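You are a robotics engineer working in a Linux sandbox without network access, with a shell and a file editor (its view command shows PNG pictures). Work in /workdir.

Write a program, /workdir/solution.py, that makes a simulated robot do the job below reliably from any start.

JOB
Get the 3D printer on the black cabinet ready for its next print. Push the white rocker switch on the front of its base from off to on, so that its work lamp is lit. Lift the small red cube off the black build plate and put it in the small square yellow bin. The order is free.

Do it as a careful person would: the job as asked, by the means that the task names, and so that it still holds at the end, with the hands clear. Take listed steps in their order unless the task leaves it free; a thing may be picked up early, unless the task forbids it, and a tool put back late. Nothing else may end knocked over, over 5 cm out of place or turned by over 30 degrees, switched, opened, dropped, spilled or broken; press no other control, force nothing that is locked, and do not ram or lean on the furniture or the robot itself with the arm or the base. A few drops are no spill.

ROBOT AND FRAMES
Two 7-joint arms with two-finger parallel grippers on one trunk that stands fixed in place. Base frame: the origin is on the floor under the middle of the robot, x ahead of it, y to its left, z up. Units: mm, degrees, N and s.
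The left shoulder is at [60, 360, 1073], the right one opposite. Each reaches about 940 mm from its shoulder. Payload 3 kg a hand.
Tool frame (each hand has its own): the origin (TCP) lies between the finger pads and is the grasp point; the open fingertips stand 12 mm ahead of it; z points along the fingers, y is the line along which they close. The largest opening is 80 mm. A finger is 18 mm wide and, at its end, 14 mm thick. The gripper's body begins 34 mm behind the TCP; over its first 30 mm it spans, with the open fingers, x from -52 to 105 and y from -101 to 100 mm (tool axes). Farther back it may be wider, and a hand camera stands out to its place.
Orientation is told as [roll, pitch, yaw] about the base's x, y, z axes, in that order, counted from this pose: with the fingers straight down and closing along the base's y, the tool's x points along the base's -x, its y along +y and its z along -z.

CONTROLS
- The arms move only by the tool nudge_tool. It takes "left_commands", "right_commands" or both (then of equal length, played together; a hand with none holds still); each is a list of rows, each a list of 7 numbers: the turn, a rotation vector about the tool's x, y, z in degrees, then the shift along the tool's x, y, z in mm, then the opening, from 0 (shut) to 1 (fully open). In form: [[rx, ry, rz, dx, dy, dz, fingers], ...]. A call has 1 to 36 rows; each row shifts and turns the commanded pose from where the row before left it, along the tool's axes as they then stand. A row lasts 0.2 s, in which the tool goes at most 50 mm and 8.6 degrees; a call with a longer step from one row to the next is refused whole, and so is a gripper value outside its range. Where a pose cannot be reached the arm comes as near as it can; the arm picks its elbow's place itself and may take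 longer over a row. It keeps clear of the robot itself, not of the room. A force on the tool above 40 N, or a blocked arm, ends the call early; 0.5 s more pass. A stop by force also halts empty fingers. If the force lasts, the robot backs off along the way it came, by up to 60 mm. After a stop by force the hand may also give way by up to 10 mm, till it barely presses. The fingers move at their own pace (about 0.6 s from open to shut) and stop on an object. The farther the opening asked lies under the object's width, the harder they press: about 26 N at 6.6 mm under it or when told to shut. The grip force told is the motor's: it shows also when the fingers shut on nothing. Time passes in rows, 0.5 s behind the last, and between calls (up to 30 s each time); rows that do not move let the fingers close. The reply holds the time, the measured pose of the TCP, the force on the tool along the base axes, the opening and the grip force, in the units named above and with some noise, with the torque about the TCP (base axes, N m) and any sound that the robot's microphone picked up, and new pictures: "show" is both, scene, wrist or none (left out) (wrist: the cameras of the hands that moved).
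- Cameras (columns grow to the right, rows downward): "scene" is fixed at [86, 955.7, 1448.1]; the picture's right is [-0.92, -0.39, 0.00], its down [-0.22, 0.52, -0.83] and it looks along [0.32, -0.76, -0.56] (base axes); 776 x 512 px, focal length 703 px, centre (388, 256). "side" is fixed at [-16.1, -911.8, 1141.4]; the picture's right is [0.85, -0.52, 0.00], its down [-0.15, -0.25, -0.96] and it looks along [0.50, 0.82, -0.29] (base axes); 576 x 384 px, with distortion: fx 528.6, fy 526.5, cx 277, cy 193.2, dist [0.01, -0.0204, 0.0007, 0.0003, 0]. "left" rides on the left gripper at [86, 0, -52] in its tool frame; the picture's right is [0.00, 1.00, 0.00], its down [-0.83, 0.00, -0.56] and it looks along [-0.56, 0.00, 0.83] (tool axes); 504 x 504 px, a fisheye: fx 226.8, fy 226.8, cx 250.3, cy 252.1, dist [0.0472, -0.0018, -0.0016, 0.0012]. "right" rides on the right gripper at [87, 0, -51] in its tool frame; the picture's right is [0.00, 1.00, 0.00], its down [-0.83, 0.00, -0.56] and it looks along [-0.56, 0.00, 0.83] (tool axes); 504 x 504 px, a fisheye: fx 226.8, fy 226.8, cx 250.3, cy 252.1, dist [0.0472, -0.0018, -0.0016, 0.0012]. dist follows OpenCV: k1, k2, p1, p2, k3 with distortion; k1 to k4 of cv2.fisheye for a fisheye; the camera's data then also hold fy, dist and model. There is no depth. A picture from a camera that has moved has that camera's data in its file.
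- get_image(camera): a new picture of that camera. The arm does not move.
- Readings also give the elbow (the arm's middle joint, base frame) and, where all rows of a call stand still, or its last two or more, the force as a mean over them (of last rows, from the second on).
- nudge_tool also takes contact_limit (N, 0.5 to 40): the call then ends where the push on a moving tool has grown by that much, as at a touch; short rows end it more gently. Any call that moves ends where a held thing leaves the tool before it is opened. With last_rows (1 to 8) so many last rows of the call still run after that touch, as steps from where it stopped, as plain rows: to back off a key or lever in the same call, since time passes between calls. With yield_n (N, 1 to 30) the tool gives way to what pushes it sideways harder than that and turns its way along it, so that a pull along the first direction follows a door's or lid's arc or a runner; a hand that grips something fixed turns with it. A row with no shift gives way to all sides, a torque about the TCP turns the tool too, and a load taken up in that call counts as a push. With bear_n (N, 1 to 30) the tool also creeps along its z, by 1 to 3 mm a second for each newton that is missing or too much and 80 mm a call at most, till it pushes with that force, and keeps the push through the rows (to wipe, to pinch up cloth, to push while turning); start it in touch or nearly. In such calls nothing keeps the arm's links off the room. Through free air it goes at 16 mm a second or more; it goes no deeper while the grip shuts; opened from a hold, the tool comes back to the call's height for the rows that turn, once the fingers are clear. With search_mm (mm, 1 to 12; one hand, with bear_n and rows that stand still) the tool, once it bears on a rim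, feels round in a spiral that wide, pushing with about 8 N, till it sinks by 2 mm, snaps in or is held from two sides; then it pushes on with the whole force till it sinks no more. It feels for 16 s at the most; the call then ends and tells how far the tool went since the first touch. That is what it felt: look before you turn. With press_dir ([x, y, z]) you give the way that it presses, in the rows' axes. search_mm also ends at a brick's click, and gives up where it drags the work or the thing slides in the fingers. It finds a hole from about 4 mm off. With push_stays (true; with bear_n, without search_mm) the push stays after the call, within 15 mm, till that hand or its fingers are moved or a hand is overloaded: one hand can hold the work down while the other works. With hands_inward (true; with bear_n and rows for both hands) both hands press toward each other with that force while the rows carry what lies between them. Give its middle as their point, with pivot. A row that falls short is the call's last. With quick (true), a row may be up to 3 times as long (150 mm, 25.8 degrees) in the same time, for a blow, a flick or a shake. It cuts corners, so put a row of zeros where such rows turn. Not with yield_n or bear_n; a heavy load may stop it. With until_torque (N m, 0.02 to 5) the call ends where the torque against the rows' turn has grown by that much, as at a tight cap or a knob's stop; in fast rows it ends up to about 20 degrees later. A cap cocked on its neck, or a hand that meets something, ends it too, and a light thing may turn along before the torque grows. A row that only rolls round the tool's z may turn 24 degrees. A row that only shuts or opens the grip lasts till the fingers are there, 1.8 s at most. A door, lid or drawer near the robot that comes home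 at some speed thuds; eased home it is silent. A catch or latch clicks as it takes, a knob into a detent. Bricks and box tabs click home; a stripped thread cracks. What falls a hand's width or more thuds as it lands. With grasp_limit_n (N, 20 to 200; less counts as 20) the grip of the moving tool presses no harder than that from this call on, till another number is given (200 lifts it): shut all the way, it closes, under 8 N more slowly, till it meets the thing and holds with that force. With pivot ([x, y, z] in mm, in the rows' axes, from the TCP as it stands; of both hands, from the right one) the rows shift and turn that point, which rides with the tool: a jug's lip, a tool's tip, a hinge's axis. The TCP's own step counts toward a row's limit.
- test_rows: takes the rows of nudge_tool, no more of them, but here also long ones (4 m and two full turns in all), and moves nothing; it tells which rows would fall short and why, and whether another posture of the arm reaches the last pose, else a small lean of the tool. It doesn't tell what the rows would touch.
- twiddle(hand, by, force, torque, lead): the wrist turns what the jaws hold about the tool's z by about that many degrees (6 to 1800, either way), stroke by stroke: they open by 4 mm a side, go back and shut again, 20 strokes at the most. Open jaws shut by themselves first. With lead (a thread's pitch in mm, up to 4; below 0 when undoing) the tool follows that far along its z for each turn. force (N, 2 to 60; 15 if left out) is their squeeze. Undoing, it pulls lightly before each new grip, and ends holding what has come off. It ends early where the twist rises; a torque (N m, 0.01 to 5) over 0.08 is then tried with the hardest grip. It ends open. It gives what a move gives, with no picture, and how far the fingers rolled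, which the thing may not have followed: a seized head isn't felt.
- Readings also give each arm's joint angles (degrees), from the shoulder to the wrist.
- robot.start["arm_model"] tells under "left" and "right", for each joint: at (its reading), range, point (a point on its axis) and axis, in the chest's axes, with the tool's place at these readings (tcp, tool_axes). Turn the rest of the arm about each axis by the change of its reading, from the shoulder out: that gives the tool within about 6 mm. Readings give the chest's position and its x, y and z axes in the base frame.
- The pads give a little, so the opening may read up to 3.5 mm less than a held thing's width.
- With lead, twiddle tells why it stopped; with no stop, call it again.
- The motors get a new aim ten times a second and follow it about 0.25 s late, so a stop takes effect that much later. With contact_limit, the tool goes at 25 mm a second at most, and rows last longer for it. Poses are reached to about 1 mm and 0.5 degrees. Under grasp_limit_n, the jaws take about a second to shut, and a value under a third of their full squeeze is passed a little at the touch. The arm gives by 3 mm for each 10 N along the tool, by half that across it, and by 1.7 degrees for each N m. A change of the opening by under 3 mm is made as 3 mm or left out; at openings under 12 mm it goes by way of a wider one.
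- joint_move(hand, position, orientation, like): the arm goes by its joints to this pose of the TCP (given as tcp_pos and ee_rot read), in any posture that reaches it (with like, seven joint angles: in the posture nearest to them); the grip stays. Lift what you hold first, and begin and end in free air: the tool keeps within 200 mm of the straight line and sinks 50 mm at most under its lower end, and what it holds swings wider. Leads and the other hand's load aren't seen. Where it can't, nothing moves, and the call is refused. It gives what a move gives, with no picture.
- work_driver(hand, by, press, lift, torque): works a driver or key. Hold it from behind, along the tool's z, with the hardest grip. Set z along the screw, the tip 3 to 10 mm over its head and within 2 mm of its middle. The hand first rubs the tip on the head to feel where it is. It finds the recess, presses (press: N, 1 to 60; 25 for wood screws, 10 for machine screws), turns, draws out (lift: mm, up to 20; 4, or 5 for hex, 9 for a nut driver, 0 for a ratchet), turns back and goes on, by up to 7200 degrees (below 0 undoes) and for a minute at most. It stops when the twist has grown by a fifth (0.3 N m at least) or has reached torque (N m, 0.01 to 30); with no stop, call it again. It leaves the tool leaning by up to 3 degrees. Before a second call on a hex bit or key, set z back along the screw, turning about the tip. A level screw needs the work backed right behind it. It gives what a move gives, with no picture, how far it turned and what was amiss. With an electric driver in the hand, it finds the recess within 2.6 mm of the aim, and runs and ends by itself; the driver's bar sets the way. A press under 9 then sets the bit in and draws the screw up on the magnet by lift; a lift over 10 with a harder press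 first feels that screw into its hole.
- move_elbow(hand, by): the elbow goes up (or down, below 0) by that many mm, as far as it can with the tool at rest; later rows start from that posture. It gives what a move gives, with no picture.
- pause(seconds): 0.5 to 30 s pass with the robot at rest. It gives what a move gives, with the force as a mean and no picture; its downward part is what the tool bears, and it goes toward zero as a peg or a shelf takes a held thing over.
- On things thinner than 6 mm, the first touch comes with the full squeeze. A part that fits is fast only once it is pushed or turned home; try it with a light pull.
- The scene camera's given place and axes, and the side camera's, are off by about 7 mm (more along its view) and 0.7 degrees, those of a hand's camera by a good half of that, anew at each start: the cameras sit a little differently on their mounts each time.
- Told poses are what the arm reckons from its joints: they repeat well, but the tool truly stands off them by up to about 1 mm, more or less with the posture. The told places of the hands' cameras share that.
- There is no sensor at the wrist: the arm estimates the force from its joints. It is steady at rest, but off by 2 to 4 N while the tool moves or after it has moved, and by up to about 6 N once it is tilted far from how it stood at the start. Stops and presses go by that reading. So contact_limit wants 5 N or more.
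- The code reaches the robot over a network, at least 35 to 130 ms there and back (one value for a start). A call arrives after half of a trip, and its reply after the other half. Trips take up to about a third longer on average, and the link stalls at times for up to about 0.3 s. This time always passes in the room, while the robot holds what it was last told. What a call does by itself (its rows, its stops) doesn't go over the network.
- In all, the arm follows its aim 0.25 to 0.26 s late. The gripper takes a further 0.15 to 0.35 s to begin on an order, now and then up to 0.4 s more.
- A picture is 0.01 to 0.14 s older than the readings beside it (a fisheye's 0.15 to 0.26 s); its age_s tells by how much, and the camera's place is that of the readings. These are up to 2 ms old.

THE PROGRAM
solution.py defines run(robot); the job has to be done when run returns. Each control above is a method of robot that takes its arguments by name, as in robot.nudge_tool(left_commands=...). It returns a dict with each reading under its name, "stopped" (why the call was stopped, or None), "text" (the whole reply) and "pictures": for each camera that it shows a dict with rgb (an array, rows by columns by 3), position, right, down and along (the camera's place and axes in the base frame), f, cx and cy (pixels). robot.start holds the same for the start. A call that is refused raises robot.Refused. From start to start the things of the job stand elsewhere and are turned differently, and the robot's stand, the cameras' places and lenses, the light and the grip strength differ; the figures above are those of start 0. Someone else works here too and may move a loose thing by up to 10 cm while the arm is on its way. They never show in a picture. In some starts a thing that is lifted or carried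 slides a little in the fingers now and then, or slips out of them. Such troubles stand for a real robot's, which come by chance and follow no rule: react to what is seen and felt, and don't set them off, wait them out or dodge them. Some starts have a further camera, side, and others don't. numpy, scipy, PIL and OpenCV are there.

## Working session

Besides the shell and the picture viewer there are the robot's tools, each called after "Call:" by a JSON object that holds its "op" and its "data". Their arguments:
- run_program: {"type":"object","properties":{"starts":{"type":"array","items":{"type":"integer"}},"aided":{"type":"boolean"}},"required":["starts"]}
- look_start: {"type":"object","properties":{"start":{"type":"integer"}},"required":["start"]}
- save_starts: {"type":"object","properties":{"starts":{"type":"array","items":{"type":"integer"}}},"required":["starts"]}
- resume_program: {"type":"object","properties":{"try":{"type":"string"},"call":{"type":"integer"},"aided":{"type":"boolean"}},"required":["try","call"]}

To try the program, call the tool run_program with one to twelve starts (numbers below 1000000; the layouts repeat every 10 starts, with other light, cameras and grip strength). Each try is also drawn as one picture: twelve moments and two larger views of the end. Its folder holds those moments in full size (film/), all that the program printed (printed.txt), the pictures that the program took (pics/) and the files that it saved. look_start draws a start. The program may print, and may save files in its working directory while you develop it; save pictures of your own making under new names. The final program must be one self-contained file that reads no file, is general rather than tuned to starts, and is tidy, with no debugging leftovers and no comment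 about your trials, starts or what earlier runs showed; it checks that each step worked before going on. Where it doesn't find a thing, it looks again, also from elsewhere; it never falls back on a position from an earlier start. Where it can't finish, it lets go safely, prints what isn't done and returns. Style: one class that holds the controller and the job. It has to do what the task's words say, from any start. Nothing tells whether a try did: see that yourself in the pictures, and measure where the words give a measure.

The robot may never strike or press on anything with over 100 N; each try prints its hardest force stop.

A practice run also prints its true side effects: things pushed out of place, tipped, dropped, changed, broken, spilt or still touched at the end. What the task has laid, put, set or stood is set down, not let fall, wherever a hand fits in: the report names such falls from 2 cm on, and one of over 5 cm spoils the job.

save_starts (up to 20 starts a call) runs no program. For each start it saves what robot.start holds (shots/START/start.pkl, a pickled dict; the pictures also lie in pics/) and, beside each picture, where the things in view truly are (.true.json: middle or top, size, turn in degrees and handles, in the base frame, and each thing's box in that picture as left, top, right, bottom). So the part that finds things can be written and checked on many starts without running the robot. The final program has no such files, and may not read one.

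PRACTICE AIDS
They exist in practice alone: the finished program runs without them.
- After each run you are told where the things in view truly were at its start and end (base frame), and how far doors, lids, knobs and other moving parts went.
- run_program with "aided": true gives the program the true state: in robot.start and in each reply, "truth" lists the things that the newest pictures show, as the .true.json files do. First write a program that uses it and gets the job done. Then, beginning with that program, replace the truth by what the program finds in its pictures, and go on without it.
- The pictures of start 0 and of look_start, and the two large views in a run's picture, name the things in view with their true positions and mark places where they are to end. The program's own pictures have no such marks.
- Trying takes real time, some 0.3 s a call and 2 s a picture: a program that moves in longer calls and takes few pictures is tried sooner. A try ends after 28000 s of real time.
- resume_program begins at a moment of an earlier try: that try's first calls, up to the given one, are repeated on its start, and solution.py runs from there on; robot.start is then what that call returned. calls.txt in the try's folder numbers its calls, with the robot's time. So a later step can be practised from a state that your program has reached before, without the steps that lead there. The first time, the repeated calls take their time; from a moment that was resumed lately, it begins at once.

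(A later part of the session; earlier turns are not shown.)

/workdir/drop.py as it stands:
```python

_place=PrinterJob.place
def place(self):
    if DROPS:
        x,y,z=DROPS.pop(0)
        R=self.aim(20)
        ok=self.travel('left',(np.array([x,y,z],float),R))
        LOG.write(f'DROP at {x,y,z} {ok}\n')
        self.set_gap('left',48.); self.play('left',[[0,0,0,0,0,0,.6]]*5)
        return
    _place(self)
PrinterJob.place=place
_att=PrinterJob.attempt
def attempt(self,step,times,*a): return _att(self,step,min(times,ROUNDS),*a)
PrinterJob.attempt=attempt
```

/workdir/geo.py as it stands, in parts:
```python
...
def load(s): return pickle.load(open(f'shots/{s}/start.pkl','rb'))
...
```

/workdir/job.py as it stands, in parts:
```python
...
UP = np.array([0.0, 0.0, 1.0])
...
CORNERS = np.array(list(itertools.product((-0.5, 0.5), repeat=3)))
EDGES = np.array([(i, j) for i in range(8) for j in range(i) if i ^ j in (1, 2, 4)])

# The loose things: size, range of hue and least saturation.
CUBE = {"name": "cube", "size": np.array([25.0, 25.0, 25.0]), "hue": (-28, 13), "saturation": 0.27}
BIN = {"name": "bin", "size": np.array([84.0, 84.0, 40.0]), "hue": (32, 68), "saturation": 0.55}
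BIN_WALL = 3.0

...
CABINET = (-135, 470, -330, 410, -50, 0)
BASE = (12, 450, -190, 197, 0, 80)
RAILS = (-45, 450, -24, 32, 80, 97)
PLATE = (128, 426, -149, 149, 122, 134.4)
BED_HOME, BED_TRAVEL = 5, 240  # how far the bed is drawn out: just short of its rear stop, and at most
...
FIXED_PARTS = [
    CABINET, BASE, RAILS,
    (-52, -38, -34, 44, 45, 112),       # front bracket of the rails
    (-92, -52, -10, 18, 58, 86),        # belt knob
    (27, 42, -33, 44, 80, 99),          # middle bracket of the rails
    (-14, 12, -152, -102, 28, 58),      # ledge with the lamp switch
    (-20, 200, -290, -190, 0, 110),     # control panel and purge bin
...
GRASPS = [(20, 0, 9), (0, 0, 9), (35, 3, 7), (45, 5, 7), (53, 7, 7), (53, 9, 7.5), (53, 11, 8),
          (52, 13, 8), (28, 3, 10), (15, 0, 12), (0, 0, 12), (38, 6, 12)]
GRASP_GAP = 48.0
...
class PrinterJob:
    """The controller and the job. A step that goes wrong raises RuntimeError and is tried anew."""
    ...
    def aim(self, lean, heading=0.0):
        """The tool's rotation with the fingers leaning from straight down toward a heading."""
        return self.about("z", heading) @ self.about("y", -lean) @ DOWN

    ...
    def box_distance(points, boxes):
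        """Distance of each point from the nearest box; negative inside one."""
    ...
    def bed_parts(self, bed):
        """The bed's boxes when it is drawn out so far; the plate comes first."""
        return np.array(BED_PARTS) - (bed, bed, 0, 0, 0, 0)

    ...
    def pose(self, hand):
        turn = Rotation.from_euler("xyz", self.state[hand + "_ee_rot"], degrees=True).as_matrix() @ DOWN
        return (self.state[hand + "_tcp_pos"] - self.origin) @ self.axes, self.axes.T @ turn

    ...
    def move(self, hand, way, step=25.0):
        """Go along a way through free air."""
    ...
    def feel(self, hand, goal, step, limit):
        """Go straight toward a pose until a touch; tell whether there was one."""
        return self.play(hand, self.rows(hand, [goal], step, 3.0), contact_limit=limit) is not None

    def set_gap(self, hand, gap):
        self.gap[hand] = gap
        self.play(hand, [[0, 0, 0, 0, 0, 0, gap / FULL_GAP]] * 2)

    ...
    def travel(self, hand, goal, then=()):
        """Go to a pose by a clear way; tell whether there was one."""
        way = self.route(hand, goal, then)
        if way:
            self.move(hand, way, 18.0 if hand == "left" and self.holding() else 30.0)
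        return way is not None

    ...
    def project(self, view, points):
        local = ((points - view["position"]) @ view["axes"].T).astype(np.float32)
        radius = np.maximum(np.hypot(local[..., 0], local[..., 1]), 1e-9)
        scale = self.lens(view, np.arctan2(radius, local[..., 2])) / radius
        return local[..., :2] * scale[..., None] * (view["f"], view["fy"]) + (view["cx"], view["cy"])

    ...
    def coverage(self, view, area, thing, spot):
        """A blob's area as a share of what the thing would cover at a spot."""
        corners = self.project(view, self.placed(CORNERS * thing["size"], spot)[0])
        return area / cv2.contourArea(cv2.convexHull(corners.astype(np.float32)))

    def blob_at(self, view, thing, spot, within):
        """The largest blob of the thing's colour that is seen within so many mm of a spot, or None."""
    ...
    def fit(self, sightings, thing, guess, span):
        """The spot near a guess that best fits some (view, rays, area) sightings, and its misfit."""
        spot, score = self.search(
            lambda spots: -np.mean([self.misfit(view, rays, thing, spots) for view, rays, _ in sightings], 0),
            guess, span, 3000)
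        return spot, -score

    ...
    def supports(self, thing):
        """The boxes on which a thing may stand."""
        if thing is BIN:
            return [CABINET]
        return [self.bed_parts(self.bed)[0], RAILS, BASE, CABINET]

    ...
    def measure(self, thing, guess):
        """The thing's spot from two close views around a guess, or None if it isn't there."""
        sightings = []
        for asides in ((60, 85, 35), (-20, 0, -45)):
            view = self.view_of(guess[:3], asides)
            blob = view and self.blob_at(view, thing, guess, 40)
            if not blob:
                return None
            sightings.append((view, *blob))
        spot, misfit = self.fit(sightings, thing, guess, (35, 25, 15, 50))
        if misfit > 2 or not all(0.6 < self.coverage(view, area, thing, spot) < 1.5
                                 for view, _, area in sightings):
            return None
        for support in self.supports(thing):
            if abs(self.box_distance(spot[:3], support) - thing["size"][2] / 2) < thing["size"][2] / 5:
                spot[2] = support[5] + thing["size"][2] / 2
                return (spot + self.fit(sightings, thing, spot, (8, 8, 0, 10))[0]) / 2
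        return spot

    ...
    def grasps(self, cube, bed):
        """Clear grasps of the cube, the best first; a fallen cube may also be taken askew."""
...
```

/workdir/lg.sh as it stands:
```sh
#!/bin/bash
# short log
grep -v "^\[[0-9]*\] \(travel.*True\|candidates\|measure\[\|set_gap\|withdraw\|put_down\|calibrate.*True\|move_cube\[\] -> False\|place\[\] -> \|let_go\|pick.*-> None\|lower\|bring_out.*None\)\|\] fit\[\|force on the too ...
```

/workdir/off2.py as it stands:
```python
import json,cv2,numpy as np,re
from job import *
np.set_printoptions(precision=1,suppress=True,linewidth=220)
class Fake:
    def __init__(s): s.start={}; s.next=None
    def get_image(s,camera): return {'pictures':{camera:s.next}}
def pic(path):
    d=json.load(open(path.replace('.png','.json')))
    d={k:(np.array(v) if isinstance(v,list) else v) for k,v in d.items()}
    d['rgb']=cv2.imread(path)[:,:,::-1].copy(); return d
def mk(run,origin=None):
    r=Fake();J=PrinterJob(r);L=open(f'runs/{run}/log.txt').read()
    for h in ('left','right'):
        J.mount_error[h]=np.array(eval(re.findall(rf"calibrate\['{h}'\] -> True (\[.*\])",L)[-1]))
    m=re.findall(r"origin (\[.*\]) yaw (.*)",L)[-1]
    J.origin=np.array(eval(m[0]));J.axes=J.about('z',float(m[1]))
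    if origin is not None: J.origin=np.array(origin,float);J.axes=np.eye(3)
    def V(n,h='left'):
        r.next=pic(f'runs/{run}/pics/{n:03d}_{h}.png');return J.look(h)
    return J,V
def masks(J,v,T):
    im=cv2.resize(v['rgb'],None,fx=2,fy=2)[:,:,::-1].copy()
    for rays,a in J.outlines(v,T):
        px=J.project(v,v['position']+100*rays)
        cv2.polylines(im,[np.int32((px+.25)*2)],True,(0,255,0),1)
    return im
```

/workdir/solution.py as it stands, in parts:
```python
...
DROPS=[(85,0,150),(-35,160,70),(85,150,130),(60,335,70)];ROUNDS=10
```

View /workdir/v/a.png

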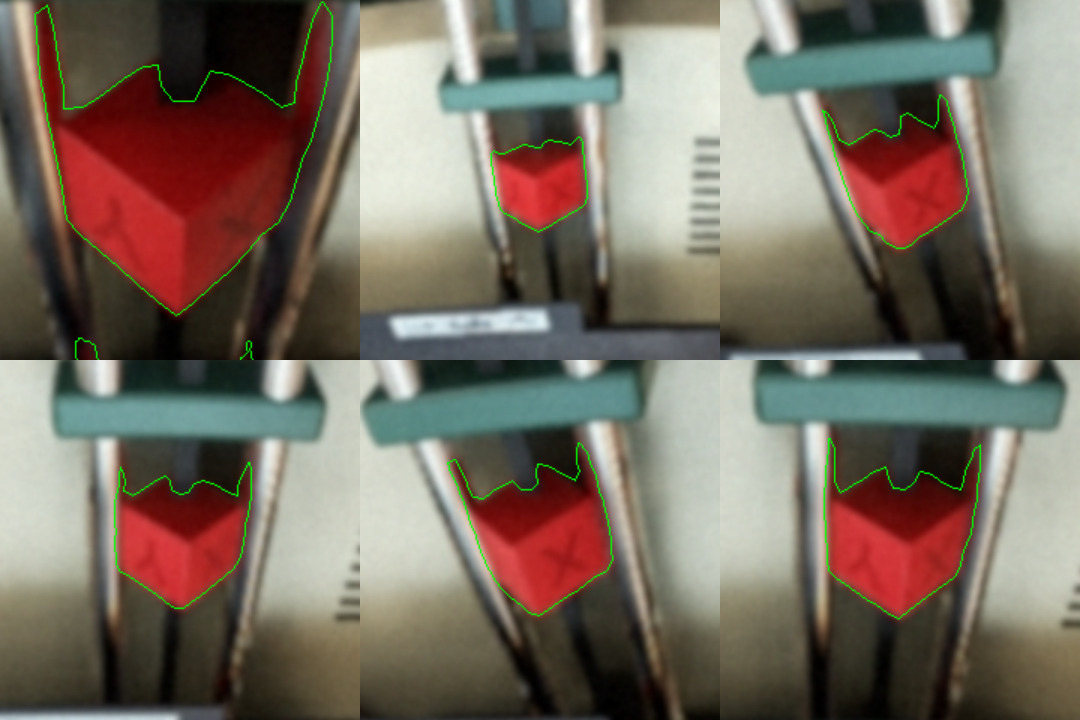

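```bash
cd /workdir && python - <<'E'
s=open('job.py').read()
s=s.replace('''        if misfit > 2 or not all(0.6 < self.coverage(view, area, thing, spot) < 1.5
                                 for view, _, area in sightings):
            return None
        for support in self.supports(thing):
            if abs(self.box_distance(spot[:3], support) - thing["size"][2] / 2) < thing["size"][2] / 5:
''','''        if misfit > thing["misfit"] or not all(0.6 < self.coverage(view, area, thing, spot) < 1.5
                                               for view, _, area in sightings):
            return None
        for support in self.supports(thing) if misfit < UPRIGHT else ():
            if abs(self.box_distance(spot[:3], support) - thing["size"][2] / 2) < thing["size"][2] / 5:
''')
s=s.replace('''# The loose things: size, range of hue and least saturation.
CUBE = {"name": "cube", "size": np.array([25.0, 25.0, 25.0]), "hue": (-28, 13), "saturation": 0.27}
BIN = {"name": "bin", "size": np.array([84.0, 84.0, 40.0]), "hue": (32, 68), "saturation": 0.55}
''','''# The loose things: size, range of hue, least saturation and the most misfit of the outline, in pixels.
UPRIGHT, TILTED = 2.0, 4.0
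CUBE = {"name": "cube", "size": np.array([25.0, 25.0, 25.0]), "hue": (-28, 13), "saturation": 0.27,
        "misfit": TILTED}
BIN = {"name": "bin", "size": np.array([84.0, 84.0, 40.0]), "hue": (32, 68), "saturation": 0.55,
       "misfit": UPRIGHT}
''')
open('job.py','w').write(s)
E
grep -n "get_image" runs/026_start53/calls.txt | awk '$2>=131 && $2<=133 || $2>=200 && $2<=202'; sed -n 131,134p runs/026_start53/log.txt | cut -c1-200
cat > t23.py <<'E'
from off2 import *
import sys
J,V=mk('026_start53')
for n in map(int,sys.argv[1:]):
  for spot in ([68,4,100.6,43.5],[67.8,3.5,100.7,34.9],[66.8,5.7,102.1,27.8],[64.7,8.2,104.3,7.4]):
    spot=np.array(spot); v=V(n); blob=J.blob_at(v,CUBE,spot,40)
    f,m=J.fit([(v,*blob)],CUBE,spot,(40,40,3,20)); shift=f[:3]-spot[:3]; sight=spot[:3]-v['position']
    print(n,f,m,np.linalg.norm(shift - 0.7 * sight * (shift @ sight) / (sight @ sight)), [ (p,) for p,t in itertools.islice(J.grasps(spot,0),1)])
E
```

```text
143:143 132.6 s get_image
234:234 200.8 s get_image
[130] find['cube'] -> [64.2, 8.0, 109.5, 4.0] base [641.5, -61.8, 710.2]
[132] travel['left', [[48.8, 6.9, 160.8], 'R20/4'], [[[64.2, 8.0, 118.5], 'R20/4']]] -> True
[132] fit['cube', [64.2, 8.0, 109.5, 4.0], [40, 40, 3, 20]] -> [[45.1, 5.2, 112.3, 24.0], 4.0]
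[132] still_there['cube', [64.2, 8.0, 109.5, 4.0], 9] -> False
```

```bash
cd /workdir && python t23.py 143 234
```

```text
Traceback (most recent call last):
  File "/workdir/t23.py", line 6, in <module>
    spot=np.array(spot); v=V(n); blob=J.blob_at(v,CUBE,spot,40)
                           ~^^^
  File "/workdir/off2.py", line 19, in V
    r.next=pic(f'runs/{run}/pics/{n:03d}_{h}.png');return J.look(h)
           ~~~^^^^^^^^^^^^^^^^^^^^^^^^^^^^^^^^^^^^
  File "/workdir/off2.py", line 8, in pic
    d=json.load(open(path.replace('.png','.json')))
                ~~~~^^^^^^^^^^^^^^^^^^^^^^^^^^^^^^
FileNotFoundError: [Errno 2] No such file or directory: 'runs/026_start53/pics/143_left.json'
```

```bash
cd /workdir && ls runs/026_start53/pics/*.png | tail -22 | xargs -n1 basename | tr '\n' ' '
```

```text
280_left.png 283_left.png 287_left.png 290_left.png 293_left.png 296_left.png 299_left.png 302_left.png 306_left.png 309_left.png 312_left.png 315_left.png 318_left.png 321_left.png 324_left.png 328_left.png 331_left.png 334_left.png 337_left.png 341_left.png 344_left.png 347_left.png 
```

```bash
cd /workdir && python - <<'E'
import glob,json
for f in sorted(glob.glob('runs/026_start53/pics/*left.json')):
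    d=json.load(open(f)); p=d['position']
    if p[2]<790 and int(f[-13:-10])>62: print(f[-13:-10],p)
E
```

```text
064 [564.3, -69.3, 769.7]
085 [564.6, -28.8, 787.7]
164 [528.1, -68.6, 780.7]
166 [528.1, -68.6, 780.8]
186 [564.9, -28.0, 789.7]
262 [528.4, -67.7, 780.6]
264 [528.4, -67.8, 780.8]
283 [563.8, -29.3, 788.1]
```

```bash
cd /workdir && python t23.py 164 262
```

```text
164 [ 66.8   4.6 103.1  46.9] 3.6524432034071843 1.750960644758196 []
164 [ 69.7   5.  100.4  44.1] 3.6935198046288193 1.7184385566273992 []
164 [ 70.    4.8 100.2  46.4] 3.6464450848035406 1.5184303286702758 [(array([ 66.8,   5.7, 114.1]),)]
164 [ 53.7   5.  107.3  27.4] 4.061884636904303 5.499861770479242 [(array([ 64.7,   8.2, 116.3]),)]
262 [ 67.2   4.9 102.8  45.8] 3.7177937457282186 1.7718157864238129 []
262 [ 66.6   5.  103.3  45.6] 3.712310488137378 2.2792064112306516 []
262 [ 67.    4.9 103.   45.8] 3.7114495802767444 1.2071408914307087 [(array([ 66.8,   5.7, 114.1]),)]
262 [ 54.3   5.4 107.2  26.2] 4.0513253148533845 5.103528889278612 [(array([ 64.7,   8.2, 116.3]),)]
```

```bash
cd /workdir && sed -i 's/(0, 0, 12), (38, 6, 12)\]/(0, 0, 12), (38, 6, 12), (15, 0, 15)]/' job.py && python t23.py 164 && cat job.py tail.py drop.py > solution.py && echo "DROPS=[(80,3,160),(-35,160,70),(75,150,130)];ROUNDS=9" >> solution.py && python - <<'E'
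s=open('/workdir/solution.py').read()
s=s.replace("    if DROPS:\n","    if DROPS and self.bed<20:\n")
open('/workdir/solution.py','w').write(s)
E
```

```text
164 [ 66.8   4.6 103.1  46.9] 3.6524432034071843 1.750960644758196 [(array([ 68. ,   4. , 115.6]),)]
164 [ 69.7   5.  100.4  44.1] 3.6935198046288193 1.7184385566273992 [(array([ 67.8,   3.5, 115.7]),)]
164 [ 70.    4.8 100.2  46.4] 3.6464450848035406 1.5184303286702758 [(array([ 66.8,   5.7, 117.1]),)]
164 [ 53.7   5.  107.3  27.4] 4.061884636904303 5.499861770479242 [(array([ 64.7,   8.2, 116.3]),)]
```

Call:
{"op": "run_program", "data": {"starts": [53,54,55], "aided": true}}

```text
start 53: the program ran to its end; ended at 151 s after 128 calls; force stops 0; side effects: none; picture: runs/027_start53/film.png
truly, at the start (base frame, mm): three-d printer light switch middle [575.0, -200.0, 651.0], turned to -12.0 degrees (shut -12.0, open 12.0); test cube middle [763.0, -70.0, 747.0], turned -90.0 degrees; printed bin middle [520.0, 284.0, 620.0], turned -6.0 degrees; filament feed tube middle [744.0, -352.0, 1018.0]; print head middle [716.0, -220.0, 831.0], slid to -0.0 (shut -14.0, open 280.0); print head cable middle [727.0, -25.0, 905.0]; filament dryer dry button middle [721.0, -447.0, 812.0], slid to -0.0 (shut 0.0, open 3.0); printer gantry middle [787.0, 8.0, 814.0], slid to -0.0 (shut -16.0, open 240.0); three-d printer file button middle [596.0, -324.0, 665.0], slid to -0.0 (shut 0.0, open 3.0); three-d printer print button middle [596.0, -286.0, 665.0], slid to -0.0 (shut 0.0, open 3.0); three-d printer purge button middle [578.0, -324.0, 649.0], slid to -0.0 (shut 0.0, open 3.0); three-d printer heat button middle [578.0, -286.0, 649.0], slid to -0.0 (shut 0.0, open 3.0); three-d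 printer power switch middle [650.0, 136.0, 646.0], turned to 12.0 degrees (shut -12.0, open 12.0); soldering mat middle [455.0, -608.0, 763.0], turned -89.0 degrees; black camera lead middle [734.0, 219.0, 642.0]; masking tape roll middle [533.0, -400.0, 620.0], turned 60.0 degrees
truly, at the end (base frame, mm): three-d printer light switch middle [577.0, -200.0, 651.0], turned to 12.0 degrees (shut -12.0, open 12.0); test cube middle [640.0, -63.0, 692.0], turned -90.0 degrees; printed bin middle [520.0, 284.0, 620.0], turned -6.0 degrees; filament feed tube middle [744.0, -352.0, 1018.0]; soldering mat middle [455.0, -608.0, 763.0], turned -89.0 degrees; print head middle [716.0, -220.0, 831.0], slid to -0.0 (shut -14.0, open 280.0); magnetic hook middle [327.0, -480.0, 651.0], turned -90.0 degrees; three-d printer file button middle [596.0, -324.0, 665.0], slid to -0.0 (shut 0.0, open 3.0); filament dryer dry button middle [721.0, -447.0, 812.0], slid to -0.0 (shut 0.0, open 3.0); three-d printer print button middle [596.0, -286.0, 665.0], slid to -0.0 (shut 0.0, open 3.0); three-d printer purge button middle [578.0, -324.0, 649.0], slid to -0.0 (shut 0.0, open 3.0); magnetic hook middle [363.0, -436.0, 621.0], turned 180.0 degrees; three-d printer heat button middle [578.0, -286.0, 649.0], slid to -0.0 (shut 0.0, open 3.0); masking tape roll middle [533.0, -400.0, 620.0], turned 60.0 degrees; tape scrap middle [476.0, -237.0, 600.0], turned -15.0 degrees; magnetic hook middle [327.0, -468.0, 596.0], turned -90.0 degrees
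truly, parts that move: three-d printer light switch turns from -12 (shut) to 12 (open) degrees: -12 at the start, -12 to 12 on the way, 12 at the end; print head slides from -14 (shut) to 280 (open) mm: -0 at the start, -0 to -0 on the way, -0 at the end; filament dryer dry button slides from 0 (shut) to 3 (open) mm: -0 at the start, -0 to -0 on the way, -0 at the end; printer gantry slides from -16 (shut) to 240 (open) mm: -0 at the start, -0 to -0 on the way, -0 at the end; three-d printer file button slides from 0 (shut) to 3 (open) mm: -0 at the start, -0 to -0 on the way, -0 at the end; three-d printer print button slides from 0 (shut) to 3 (open) mm: -0 at the start, -0 to -0 on the way, -0 at the end; three-d printer purge button slides from 0 (shut) to 3 (open) mm: -0 at the start, -0 to -0 on the way, -0 at the end; three-d printer heat button slides from 0 (shut) to 3 (open) mm: -0 at the start, -0 to -0 on the way, -0 at the end
move_cube: the left hand was stopped in row 4 (left hand): the held thing left the tool; the commanded pose is now the measured one
move_cube: the cube did not sit well in the fingers
move_cube: the hand does not fit in beside the cube
move_cube: the hand does not fit in beside the cube
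move_cube: the hand does not fit in beside the cube
move_cube: the hand does not fit in beside the cube
move_cube: the hand does not fit in beside the cube
move_cube: the hand does not fit in beside the cube
move_cube: the hand does not fit in beside the cube
Not done: the cube is not in the bin.

start 54: the program ran to its end; ended at 151 s after 115 calls; force stops 2, the hardest at 40 N; side effects: none; picture: runs/027_start54/film.png
truly, at the start (base frame, mm): three-d printer light switch middle [575.0, -200.0, 651.0], turned to -12.0 degrees (shut -12.0, open 12.0); test cube middle [763.0, -70.0, 747.0], turned -90.0 degrees; printed bin middle [606.0, 263.0, 620.0], turned -10.0 degrees; filament feed tube middle [744.0, -352.0, 1018.0]; print head middle [716.0, -220.0, 831.0], slid to -0.0 (shut -14.0, open 280.0); filament dryer dry button middle [721.0, -447.0, 812.0], slid to -0.0 (shut 0.0, open 3.0); print head cable middle [727.0, -25.0, 905.0]; three-d printer file button middle [596.0, -324.0, 665.0], slid to -0.0 (shut 0.0, open 3.0); three-d printer print button middle [596.0, -286.0, 665.0], slid to -0.0 (shut 0.0, open 3.0); three-d printer purge button middle [578.0, -324.0, 649.0], slid to -0.0 (shut 0.0, open 3.0); three-d printer heat button middle [578.0, -286.0, 649.0], slid to -0.0 (shut 0.0, open 3.0); printer gantry middle [787.0, 8.0, 814.0], slid to -0.0 (shut -16.0, open 240.0); filament dryer heat dial middle [716.0, -607.0, 812.0], turned to 0.0 degrees (shut 0.0, open 120.0); filament spool middle [885.0, -462.0, 879.0], turned -172.0 degrees; masking tape roll middle [533.0, -400.0, 620.0], turned 60.0 degrees; purge bin middle [725.0, -312.0, 660.0], turned -90.0 degrees
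truly, at the end (base frame, mm): three-d printer light switch middle [577.0, -200.0, 651.0], turned to 12.0 degrees (shut -12.0, open 12.0); test cube middle [606.0, 263.0, 616.0], turned -139.0 degrees; printed bin middle [606.0, 263.0, 620.0], turned -10.0 degrees; filament feed tube middle [744.0, -352.0, 1018.0]; soldering mat middle [455.0, -608.0, 763.0], turned -89.0 degrees; print head middle [716.0, -220.0, 831.0], slid to -0.0 (shut -14.0, open 280.0); three-d printer file button middle [596.0, -324.0, 665.0], slid to -0.0 (shut 0.0, open 3.0); filament dryer dry button middle [721.0, -447.0, 812.0], slid to -0.0 (shut 0.0, open 3.0); three-d printer print button middle [596.0, -286.0, 665.0], slid to -0.0 (shut 0.0, open 3.0); three-d printer purge button middle [578.0, -324.0, 649.0], slid to -0.0 (shut 0.0, open 3.0); three-d printer heat button middle [578.0, -286.0, 649.0], slid to -0.0 (shut 0.0, open 3.0); masking tape roll middle [533.0, -400.0, 620.0], turned 60.0 degrees; tape scrap middle [476.0, -237.0, 600.0], turned -15.0 degrees; three-d printer belt knob middle [491.0, -66.0, 672.0], turned to 135.0 degrees (shut 0.0, open 270.0)
truly, parts that move: three-d printer light switch turns from -12 (shut) to 12 (open) degrees: -12 at the start, -12 to 12 on the way, 12 at the end; print head slides from -14 (shut) to 280 (open) mm: -0 at the start, -0 to -0 on the way, -0 at the end; filament dryer dry button slides from 0 (shut) to 3 (open) mm: -0 at the start, -0 to -0 on the way, -0 at the end; three-d printer file button slides from 0 (shut) to 3 (open) mm: -0 at the start, -0 to -0 on the way, -0 at the end; three-d printer print button slides from 0 (shut) to 3 (open) mm: -0 at the start, -0 to -0 on the way, -0 at the end; three-d printer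 purge button slides from 0 (shut) to 3 (open) mm: -0 at the start, -0 to -0 on the way, -0 at the end; three-d printer heat button slides from 0 (shut) to 3 (open) mm: -0 at the start, -0 to -0 on the way, -0 at the end; printer gantry slides from -16 (shut) to 240 (open) mm: -0 at the start, -0 to -0 on the way, -0 at the end
move_cube: the cube is no longer where it was
Done.

start 55: the program ran to its end; ended at 140 s after 117 calls; force stops 0; side effects: none; picture: runs/027_start55/film.png
truly, at the start (base frame, mm): three-d printer light switch middle [575.0, -150.0, 651.0], turned to -12.0 degrees (shut -12.0, open 12.0); test cube middle [763.0, -20.0, 747.0], turned -90.0 degrees; printed bin middle [622.0, 322.0, 620.0], turned 95.0 degrees; filament feed tube middle [744.0, -302.0, 1018.0]; filament dryer dry button middle [721.0, -397.0, 812.0], slid to -0.0 (shut 0.0, open 3.0); print head cable middle [727.0, 25.0, 905.0]; print head middle [716.0, -170.0, 831.0], slid to -0.0 (shut -14.0, open 280.0); printer gantry middle [787.0, 58.0, 814.0], slid to -0.0 (shut -16.0, open 240.0); three-d printer power switch middle [650.0, 186.0, 646.0], turned to 12.0 degrees (shut -12.0, open 12.0); filament spool middle [885.0, -412.0, 879.0], turned -172.0 degrees; black camera lead middle [734.0, 269.0, 642.0]; filament dryer heat dial middle [716.0, -557.0, 812.0], turned to 0.0 degrees (shut 0.0, open 120.0); orange camera lead middle [733.0, 267.0, 634.0]; filament dryer lid middle [883.0, -531.0, 940.0], turned to -0.0 degrees (shut 0.0, open 95.0); filament spool middle [885.0, -492.0, 879.0], turned -172.0 degrees; tied coil of cable middle [729.0, 272.0, 607.0], turned -86.0 degrees
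truly, at the end (base frame, mm): three-d printer light switch middle [577.0, -150.0, 651.0], turned to 12.0 degrees (shut -12.0, open 12.0); test cube middle [631.0, -16.0, 692.0], turned -92.0 degrees; printed bin middle [622.0, 322.0, 620.0], turned 95.0 degrees; soldering mat middle [455.0, -558.0, 763.0], turned -89.0 degrees; filament feed tube middle [744.0, -302.0, 1018.0]; magnetic hook middle [327.0, -430.0, 651.0], turned -90.0 degrees; filament dryer dry button middle [721.0, -397.0, 812.0], slid to -0.0 (shut 0.0, open 3.0); magnetic hook middle [363.0, -386.0, 621.0], turned -180.0 degrees; print head middle [716.0, -170.0, 831.0], slid to -0.0 (shut -14.0, open 280.0); three-d printer file button middle [596.0, -274.0, 665.0], slid to -0.0 (shut 0.0, open 3.0); three-d printer purge button middle [578.0, -274.0, 649.0], slid to -0.0 (shut 0.0, open 3.0); three-d printer print button middle [596.0, -236.0, 665.0], slid to -0.0 (shut 0.0, open 3.0); masking tape roll middle [533.0, -350.0, 620.0], turned 60.0 degrees; three-d printer heat button middle [578.0, -236.0, 649.0], slid to -0.0 (shut 0.0, open 3.0); magnetic hook middle [327.0, -418.0, 596.0], turned -90.0 degrees; tape scrap middle [476.0, -187.0, 600.0], turned -15.0 degrees
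truly, parts that move: three-d printer light switch turns from -12 (shut) to 12 (open) degrees: -12 at the start, -12 to 12 on the way, 12 at the end; filament dryer dry button slides from 0 (shut) to 3 (open) mm: -0 at the start, -0 to -0 on the way, -0 at the end; print head slides from -14 (shut) to 280 (open) mm: -0 at the start, -0 to -0 on the way, -0 at the end; printer gantry slides from -16 (shut) to 240 (open) mm: -0 at the start, -0 to -0 on the way, -0 at the end; three-d printer power switch turns from -12 (shut) to 12 (open) degrees: 12 at the start, 12 to 12 on the way, 12 at the end; filament dryer heat dial turns from 0 (shut) to 120 (open) degrees: 0 at the start, 0 to 0 on the way, 0 at the end; filament dryer lid turns from 0 (shut) to 95 (open) degrees: -0 at the start, -0 to -0 on the way, -0 at the end; three-d printer print button slides from 0 (shut) to 3 (open) mm: -0 at the start, -0 to -0 on the way, -0 at the end
move_cube: the hand does not fit in beside the cube
move_cube: the hand does not fit in beside the cube
move_cube: the hand does not fit in beside the cube
move_cube: the hand does not fit in beside the cube
move_cube: the hand does not fit in beside the cube
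move_cube: the hand does not fit in beside the cube
move_cube: the hand does not fit in beside the cube
move_cube: the hand does not fit in beside the cube
Not done: the cube is not in the bin.
```

```bash
cd /workdir && ./lg.sh 027_start53 190 | sed -n '8,34p' | grep -v "build plate\|print bed"; echo; ./lg.sh 027_start54 190 | grep -B5 -A2 "NUDGE"; echo;  ./lg.sh 027_start55 190 | sed -n '/DROP/,$p' | head -6
```

```text
[30] switch_lamp_on[] -> True origin [577.6, -69.5, 600.6] yaw -0.27
[42] find['bin'] -> [-59.9, 353.7, 20.0, -5.2] base [519.4, 284.5, 620.6]
[50] find['cube'] -> [185.1, -0.1, 146.9, 1.3] base [762.7, -70.4, 747.5]
[52] still_there['cube', [185.1, -0.1, 146.9, 1.3], 9] -> True
[56] feel['left', [[178.1, -0.2, 153.9], 'R53/1'], 4.0, 8] -> False at [[177.7, -0.2, 154.5], 'R53/2'] gap 48.0 F [-0.3, 1.2, 0.3]
      TRUTH test cube ([763.0, -71.0, 747.0], -89.0, None)
[57] way_out[[177.7, -0.2, 154.5], 'R53/1'] -> [129.8, -1.3, 190.6]
      TRUTH test cube ([716.0, -72.0, 782.0], -89.0, None)
[60] grip_is_firm[] -> True
      NUDGE stopped in row 4 (left hand): the held thing left the tool; the commanded pose is now the measured one | 
      TRUTH test cube ([636.0, -65.0, 703.0], -90.0, None)
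[62] travel['left', [[80.0, 3.0, 160.0], 'R20/0']] RAISED the left hand was stopped in row 4 (left hand): the held thing left the tool; the commanded pose is now the measured one
[62] move_cube[] RAISED the left hand was stopped in row 4 (left hand): the held thing left the tool; the commanded pose is now the measured one
[70] find['cube'] -> [55.6, 7.7, 110.0, 2.5] base [633.2, -62.0, 710.6]
[72] still_there['cube', [55.6, 7.7, 110.0, 2.5], 9] -> True
[75] feel['left', [[55.6, 7.7, 119.0], 'R20/2'], 4.0, 8] -> False at [[56.3, 7.9, 119.0], 'R20/3'] gap 47.8 F [0.5, -0.3, 0.6]
      TRUTH test cube ([640.0, -63.0, 692.0], -90.0, None)
[82] pick[[55.6, 7.7, 110.0, 2.5]] RAISED the cube did not sit well in the fingers
[82] move_cube[] RAISED the cube did not sit well in the fingers
[86] find['cube'] -> [62.9, 7.2, 92.5, -2.4] base [640.5, -62.5, 693.1]
[86] bring_out[[62.9, 7.2, 92.5, -2.4]] RAISED the hand does not fit in beside the cube
[86] pick[[62.9, 7.2, 92.5, -2.4]] RAISED the hand does not fit in beside the cube
[86] move_cube[] RAISED the hand does not fit in beside the cube
[95] find['cube'] -> [63.2, 6.8, 92.5, -1.7] base [640.8, -62.9, 693.1]
[95] bring_out[[63.2, 6.8, 92.5, -1.7]] RAISED the hand does not fit in beside the cube
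[95] pick[[63.2, 6.8, 92.5, -1.7]] RAISED the hand does not fit in beside the cube

[52] still_there['cube', [185.3, -0.8, 146.9, -0.2], 9] -> False
[52] pick[[185.3, -0.8, 146.9, -0.2]] RAISED the cube is no longer where it was
[52] move_cube[] RAISED the cube is no longer where it was
[60] find['cube'] -> [171.1, 86.4, 146.9, -3.2] base [748.0, 17.4, 747.3]
[63] measure_bed[] -> None bed 3.3
      NUDGE stopped in row 12 (left hand): the force on the tool passed its limit at 40 N (the readings are from after the | 
      TRUTH test cube ([751.0, 16.0, 747.0], -95.0, None)
      TRUTH build plate ([844.0, -69.0, 733.0], -90.0, None)
--
[127] measure_bed[] -> None bed 73.7
      TRUTH build plate ([775.0, -70.0, 733.0], -90.0, None)
      TRUTH print bed ([788.0, -69.0, 725.0], None, 68.4)
[134] feel['left', [[75.9, 0.0, 142.3], 'R38/0'], 2.0, 6] -> True at [[72.0, -0.7, 148.9], 'R38/0'] gap 0.0 F [-0.7, -0.8, 0.6]
      TRUTH print bed ([788.0, -69.0, 725.0], None, 68.3)
      NUDGE stopped in row 15 (left hand): the force on the tool passed its limit at 40 N (the readings are from after the | 
      TRUTH build plate ([843.0, -70.0, 733.0], -90.0, None)
      TRUTH print bed ([856.0, -69.0, 725.0], None, 0.6)

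DROP at (80, 3, 160) True
      TRUTH test cube ([631.0, -16.0, 692.0], -92.0, None)
[69] find['cube'] -> [51.5, 4.9, 92.5, -1.6] base [629.4, -16.4, 692.6]
[69] bring_out[[51.5, 4.9, 92.5, -1.6]] RAISED the hand does not fit in beside the cube
[69] pick[[51.5, 4.9, 92.5, -1.6]] RAISED the hand does not fit in beside the cube
[69] move_cube[] RAISED the hand does not fit in beside the cube
```

```bash
cd /workdir && awk '$2>=62 && $2<=72' runs/027_start55/calls.txt; grep "calibrate" runs/027_start55/log.txt; cat > exp4.py <<'E'

def run(robot):
    np.set_printoptions(precision=1,suppress=True)
    J=PrinterJob(robot); J.origin=np.array([576,-20,600.]); J.gap={'left':48.,'right':0.}; J.bed=0
    def T(tag):
        J.state.update(robot.get_image(camera='left'))
        t=J.state.get('truth'); t=t['things'] if isinstance(t,dict) else t
        print(str(tag)[:60],J.pose('left')[0],'gap',J.state['left_finger_gap'],'F',J.state['left_contact_force'],[x['centre'] for x in t if x['name'] in('test cube',)])
    R=J.aim(6); p=np.array([55,4,112.])
    print(J.travel('left',(p+45*UP,R)))
    for g in (48.,38.,32.):
        J.set_gap('left',g)
        T(J.feel('left',(p-15*UP,R),2,6)); J.move('left',[(p+12*UP,R)],4)
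    J.move('left',[(p,R)],4); J.set_gap('left',0.); T('shut')
    J.move('left',[(p+55*UP,R)],6); T('lift')
    J.move('left',[(np.array([20,200,160.]),J.aim(10,-40))],18); T('carry')
E
cat job.py exp4.py > solution.py
```

```text
48 62.4 s nudge_tool
49 64.2 s nudge_tool
50 65.3 s nudge_tool
51 65.4 s get_image
52 65.6 s test_rows
53 67.2 s nudge_tool
54 67.2 s get_image
55 67.3 s test_rows
56 68.7 s nudge_tool
57 68.8 s get_image
[4] calibrate['left'] -> True [-1.5, 0.1, 6.6]
[4] calibrate['right'] -> True [0.9, -0.2, 3.9]
```

Call:
{"op": "resume_program", "data": {"try": "027_start55", "call": 57, "aided": true}}

```text
start 55: the program ran to its end; ended at 96 s after 22 calls; force stops 1, the hardest at 40 N; side effects: none; picture: runs/028_start55/film.png
truly, at the start (base frame, mm): three-d printer light switch middle [575.0, -150.0, 651.0], turned to -12.0 degrees (shut -12.0, open 12.0); test cube middle [763.0, -20.0, 747.0], turned -90.0 degrees; printed bin middle [622.0, 322.0, 620.0], turned 95.0 degrees; filament feed tube middle [744.0, -302.0, 1018.0]; filament dryer dry button middle [721.0, -397.0, 812.0], slid to -0.0 (shut 0.0, open 3.0); print head cable middle [727.0, 25.0, 905.0]; print head middle [716.0, -170.0, 831.0], slid to -0.0 (shut -14.0, open 280.0); printer gantry middle [787.0, 58.0, 814.0], slid to -0.0 (shut -16.0, open 240.0); three-d printer power switch middle [650.0, 186.0, 646.0], turned to 12.0 degrees (shut -12.0, open 12.0); filament spool middle [885.0, -412.0, 879.0], turned -172.0 degrees; black camera lead middle [734.0, 269.0, 642.0]; filament dryer heat dial middle [716.0, -557.0, 812.0], turned to 0.0 degrees (shut 0.0, open 120.0); orange camera lead middle [733.0, 267.0, 634.0]; filament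 dryer lid middle [883.0, -531.0, 940.0], turned to -0.0 degrees (shut 0.0, open 95.0); filament spool middle [885.0, -492.0, 879.0], turned -172.0 degrees; tied coil of cable middle [729.0, 272.0, 607.0], turned -86.0 degrees
truly, at the end (base frame, mm): three-d printer light switch middle [577.0, -150.0, 651.0], turned to 12.0 degrees (shut -12.0, open 12.0); test cube middle [631.0, -16.0, 692.0], turned -92.0 degrees; printed bin middle [622.0, 322.0, 620.0], turned 95.0 degrees; three-d printer power switch middle [650.0, 186.0, 646.0], turned to 12.0 degrees (shut -12.0, open 12.0); black camera lead middle [734.0, 269.0, 642.0]; orange camera lead middle [733.0, 267.0, 634.0]; tied coil of cable middle [729.0, 272.0, 607.0], turned -86.0 degrees; printer gantry middle [787.0, 58.0, 814.0], slid to -0.0 (shut -16.0, open 240.0); three-d printer belt knob middle [491.0, -16.0, 672.0], turned to 135.0 degrees (shut 0.0, open 270.0); print head cable middle [727.0, 25.0, 905.0]; tape scrap middle [511.0, -39.0, 600.0], turned -65.0 degrees; black cabinet top drawer middle [664.0, -13.0, 520.0], slid to 0.0 (shut 0.0, open 360.0); build plate middle [844.0, -20.0, 733.0], turned -90.0 degrees; print bed middle [857.0, -19.0, 725.0], slid to 0.0 (shut 0.0, open 270.0); soldering mat middle [455.0, -558.0, 763.0], turned -89.0 degrees; filament feed tube middle [744.0, -302.0, 1018.0]
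truly, parts that move: three-d printer light switch turns from -12 (shut) to 12 (open) degrees: -12 at the start, -12 to 12 on the way, 12 at the end; filament dryer dry button slides from 0 (shut) to 3 (open) mm: -0 at the start, -0 to -0 on the way, -0 at the end; print head slides from -14 (shut) to 280 (open) mm: -0 at the start, -0 to -0 on the way, -0 at the end; printer gantry slides from -16 (shut) to 240 (open) mm: -0 at the start, -0 to -0 on the way, -0 at the end; three-d printer power switch turns from -12 (shut) to 12 (open) degrees: 12 at the start, 12 to 12 on the way, 12 at the end; filament dryer heat dial turns from 0 (shut) to 120 (open) degrees: 0 at the start, 0 to 0 on the way, 0 at the end; filament dryer lid turns from 0 (shut) to 95 (open) degrees: -0 at the start, -0 to -0 on the way, -0 at the end; three-d printer print button slides from 0 (shut) to 3 (open) mm: -0 at the start, -0 to -0 on the way, -0 at the end
True
True [ 54.8   4.4 117.8] gap 48.0 F [-0.8, -0.3, -0.8] [[631.0, -16.0, 692.0]]
True [ 55.1   3.1 118.6] gap 38.1 F [-0.2, 1.4, -0.1] [[631.0, -16.0, 692.0]]
True [ 55.    4.9 118.3] gap 31.9 F [-1.8, -1.1, 0.6] [[631.0, -16.0, 692.0]]
shut [ 55.2   3.3 118.1] gap 19.2 F [1.7, -0.7, 1.2] [[631.0, -16.0, 692.0]]
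lift [ 55.2   4.2 166.2] gap 0.0 F [0.1, -1.6, -0.5] [[631.0, -16.0, 692.0]]
carry [ 19.4 199.8 160.5] gap 0.0 F [0.5, -0.1, 0.3] [[631.0, -16.0, 692.0]]
```

```bash
cd /workdir && cat > t24.py <<'E'
from off2 import *
import sys
J,V=mk('026_start53',(576,-70,600))
B=eval(sys.argv[1])
ims=[]
for n in (71,75,85,92):
    v=V(n); k=3; im=cv2.resize(v['rgb'],None,fx=k,fy=k,interpolation=cv2.INTER_CUBIC)[:,:,::-1].copy()
    for b in B:
        b=np.reshape(b,(3,2)); P=b.mean(1)+CORNERS*(b[:,1]-b[:,0])
        for i,j in EDGES:
            px=J.project(v,np.linspace(P[i],P[j],10)); cv2.polylines(im,[np.int32((px+.5)*k-.5)],False,(0,255,255),1)
    c=np.int32(J.project(v,np.array([35,5,100.]))*k); print(n,v['position'])
    im=cv2.copyMakeBorder(im,300,300,300,300,0); ims.append(im[c[1]+50:c[1]+550,c[0]+20:c[0]+580])
cv2.imwrite('v/a.png',np.vstack([np.hstack(ims[:2]),np.hstack(ims[2:])]))
E
python t24.py "[(27,42,-33,44,80,99),(-52,-38,-34,44,45,112),(-45,128,-24,32,97,97)]"
```

```text
71 [-60.2  65.8 256.6]
75 [-61.1 -13.2 257.3]
85 [-12.6  40.9 187. ]
92 [-48.7  62.9 238.7]
```

View /workdir/v/a.png

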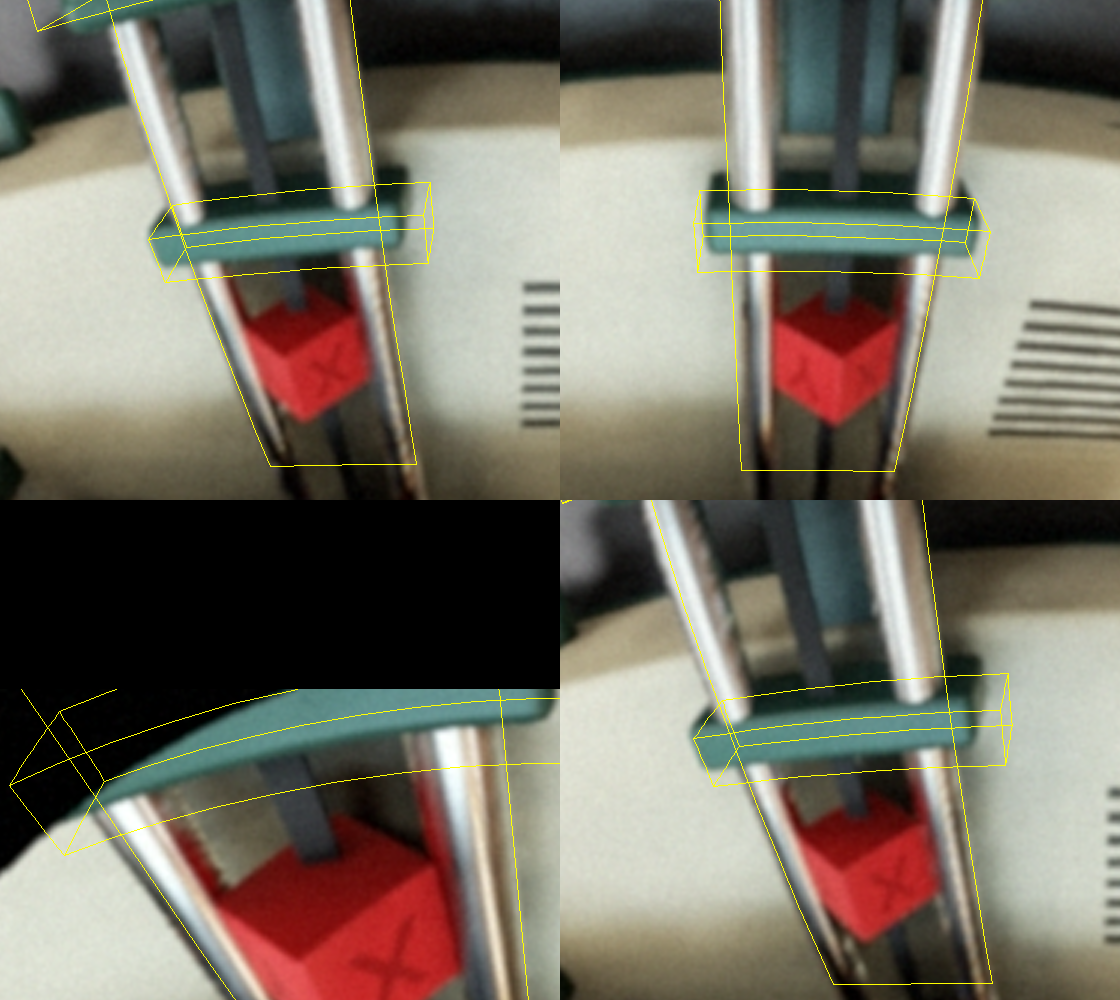

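```bash
cd /workdir && python t24.py "[(19,29,-29,37,80,110),(-52,-38,-34,44,45,112),(-45,128,-21,29,100,100)]"
```

```text
71 [-60.2  65.8 256.6]
75 [-61.1 -13.2 257.3]
85 [-12.6  40.9 187. ]
92 [-48.7  62.9 238.7]
```

View /workdir/v/a.png

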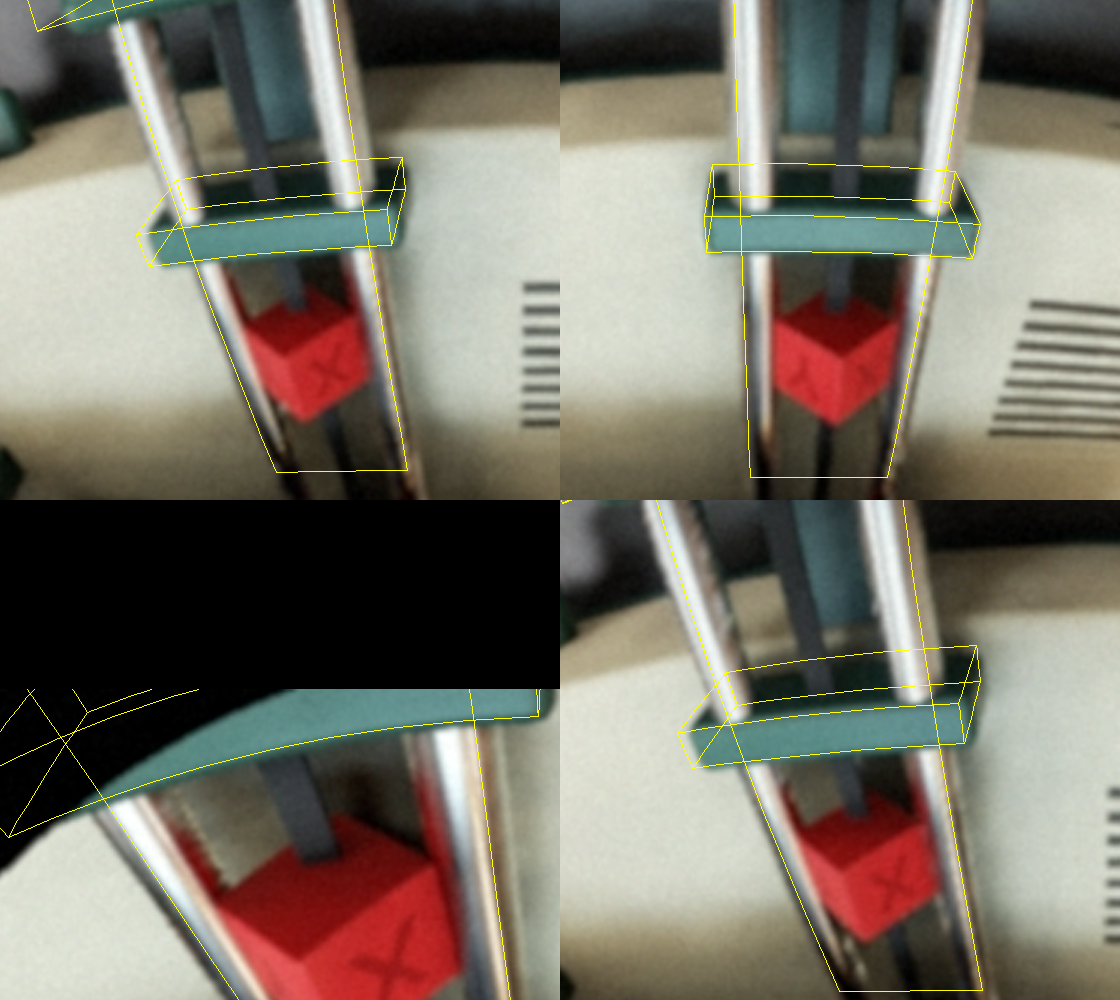

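```bash
cd /workdir && python - <<'E'
s=open('job.py').read()
s=s.replace('''RAILS = (-45, 450, -24, 32, 80, 97)
''','')
s=s.replace('''    CABINET, BASE, RAILS,
''','''    CABINET, BASE,
    (-45, 450, -23, -13, 95, 105),      # right rail of the bed
    (-45, 450, 22, 32, 95, 105),        # left rail of the bed
    (-45, 12, -10, 18, 45, 80),         # arm under the rails
''')
s=s.replace("(27, 42, -33, 44, 80, 99),          # middle","(19, 29, -30, 38, 80, 110),         # middle")
s=s.replace("[self.bed_parts(self.bed)[0], RAILS, BASE, CABINET]","[self.bed_parts(self.bed)[0], BASE, CABINET]")
open('job.py','w').write(s)
E
grep -n RAILS job.py; cat > t25.py <<'E'
from job import *
class R: start={}
J=PrinterJob(R())
def d(r): return 'R%d/%d'%(np.degrees(np.arccos(min(1,-r[2,2]))).round(),np.degrees(np.arctan2(-r[0,1],r[1,1])).round())
for c in [(x,4.5,92.5,0) for x in (50,56,62,68,74,80,86,92)]+[(68,4,101,44),(60,5,103,30),(85,5,103,30)]:
    print(c,[(p.round(1),d(t)) for p,t in itertools.islice(J.grasps(np.array(c,float),0),1)],flush=True)
E
python t25.py
```

```text
(50, 4.5, 92.5, 0) []
(56, 4.5, 92.5, 0) []
(62, 4.5, 92.5, 0) []
(68, 4.5, 92.5, 0) []
(74, 4.5, 92.5, 0) []
(80, 4.5, 92.5, 0) []
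(86, 4.5, 92.5, 0) []
(92, 4.5, 92.5, 0) []
(68, 4, 101, 44) []
(60, 5, 103, 30) []
(85, 5, 103, 30) []
```

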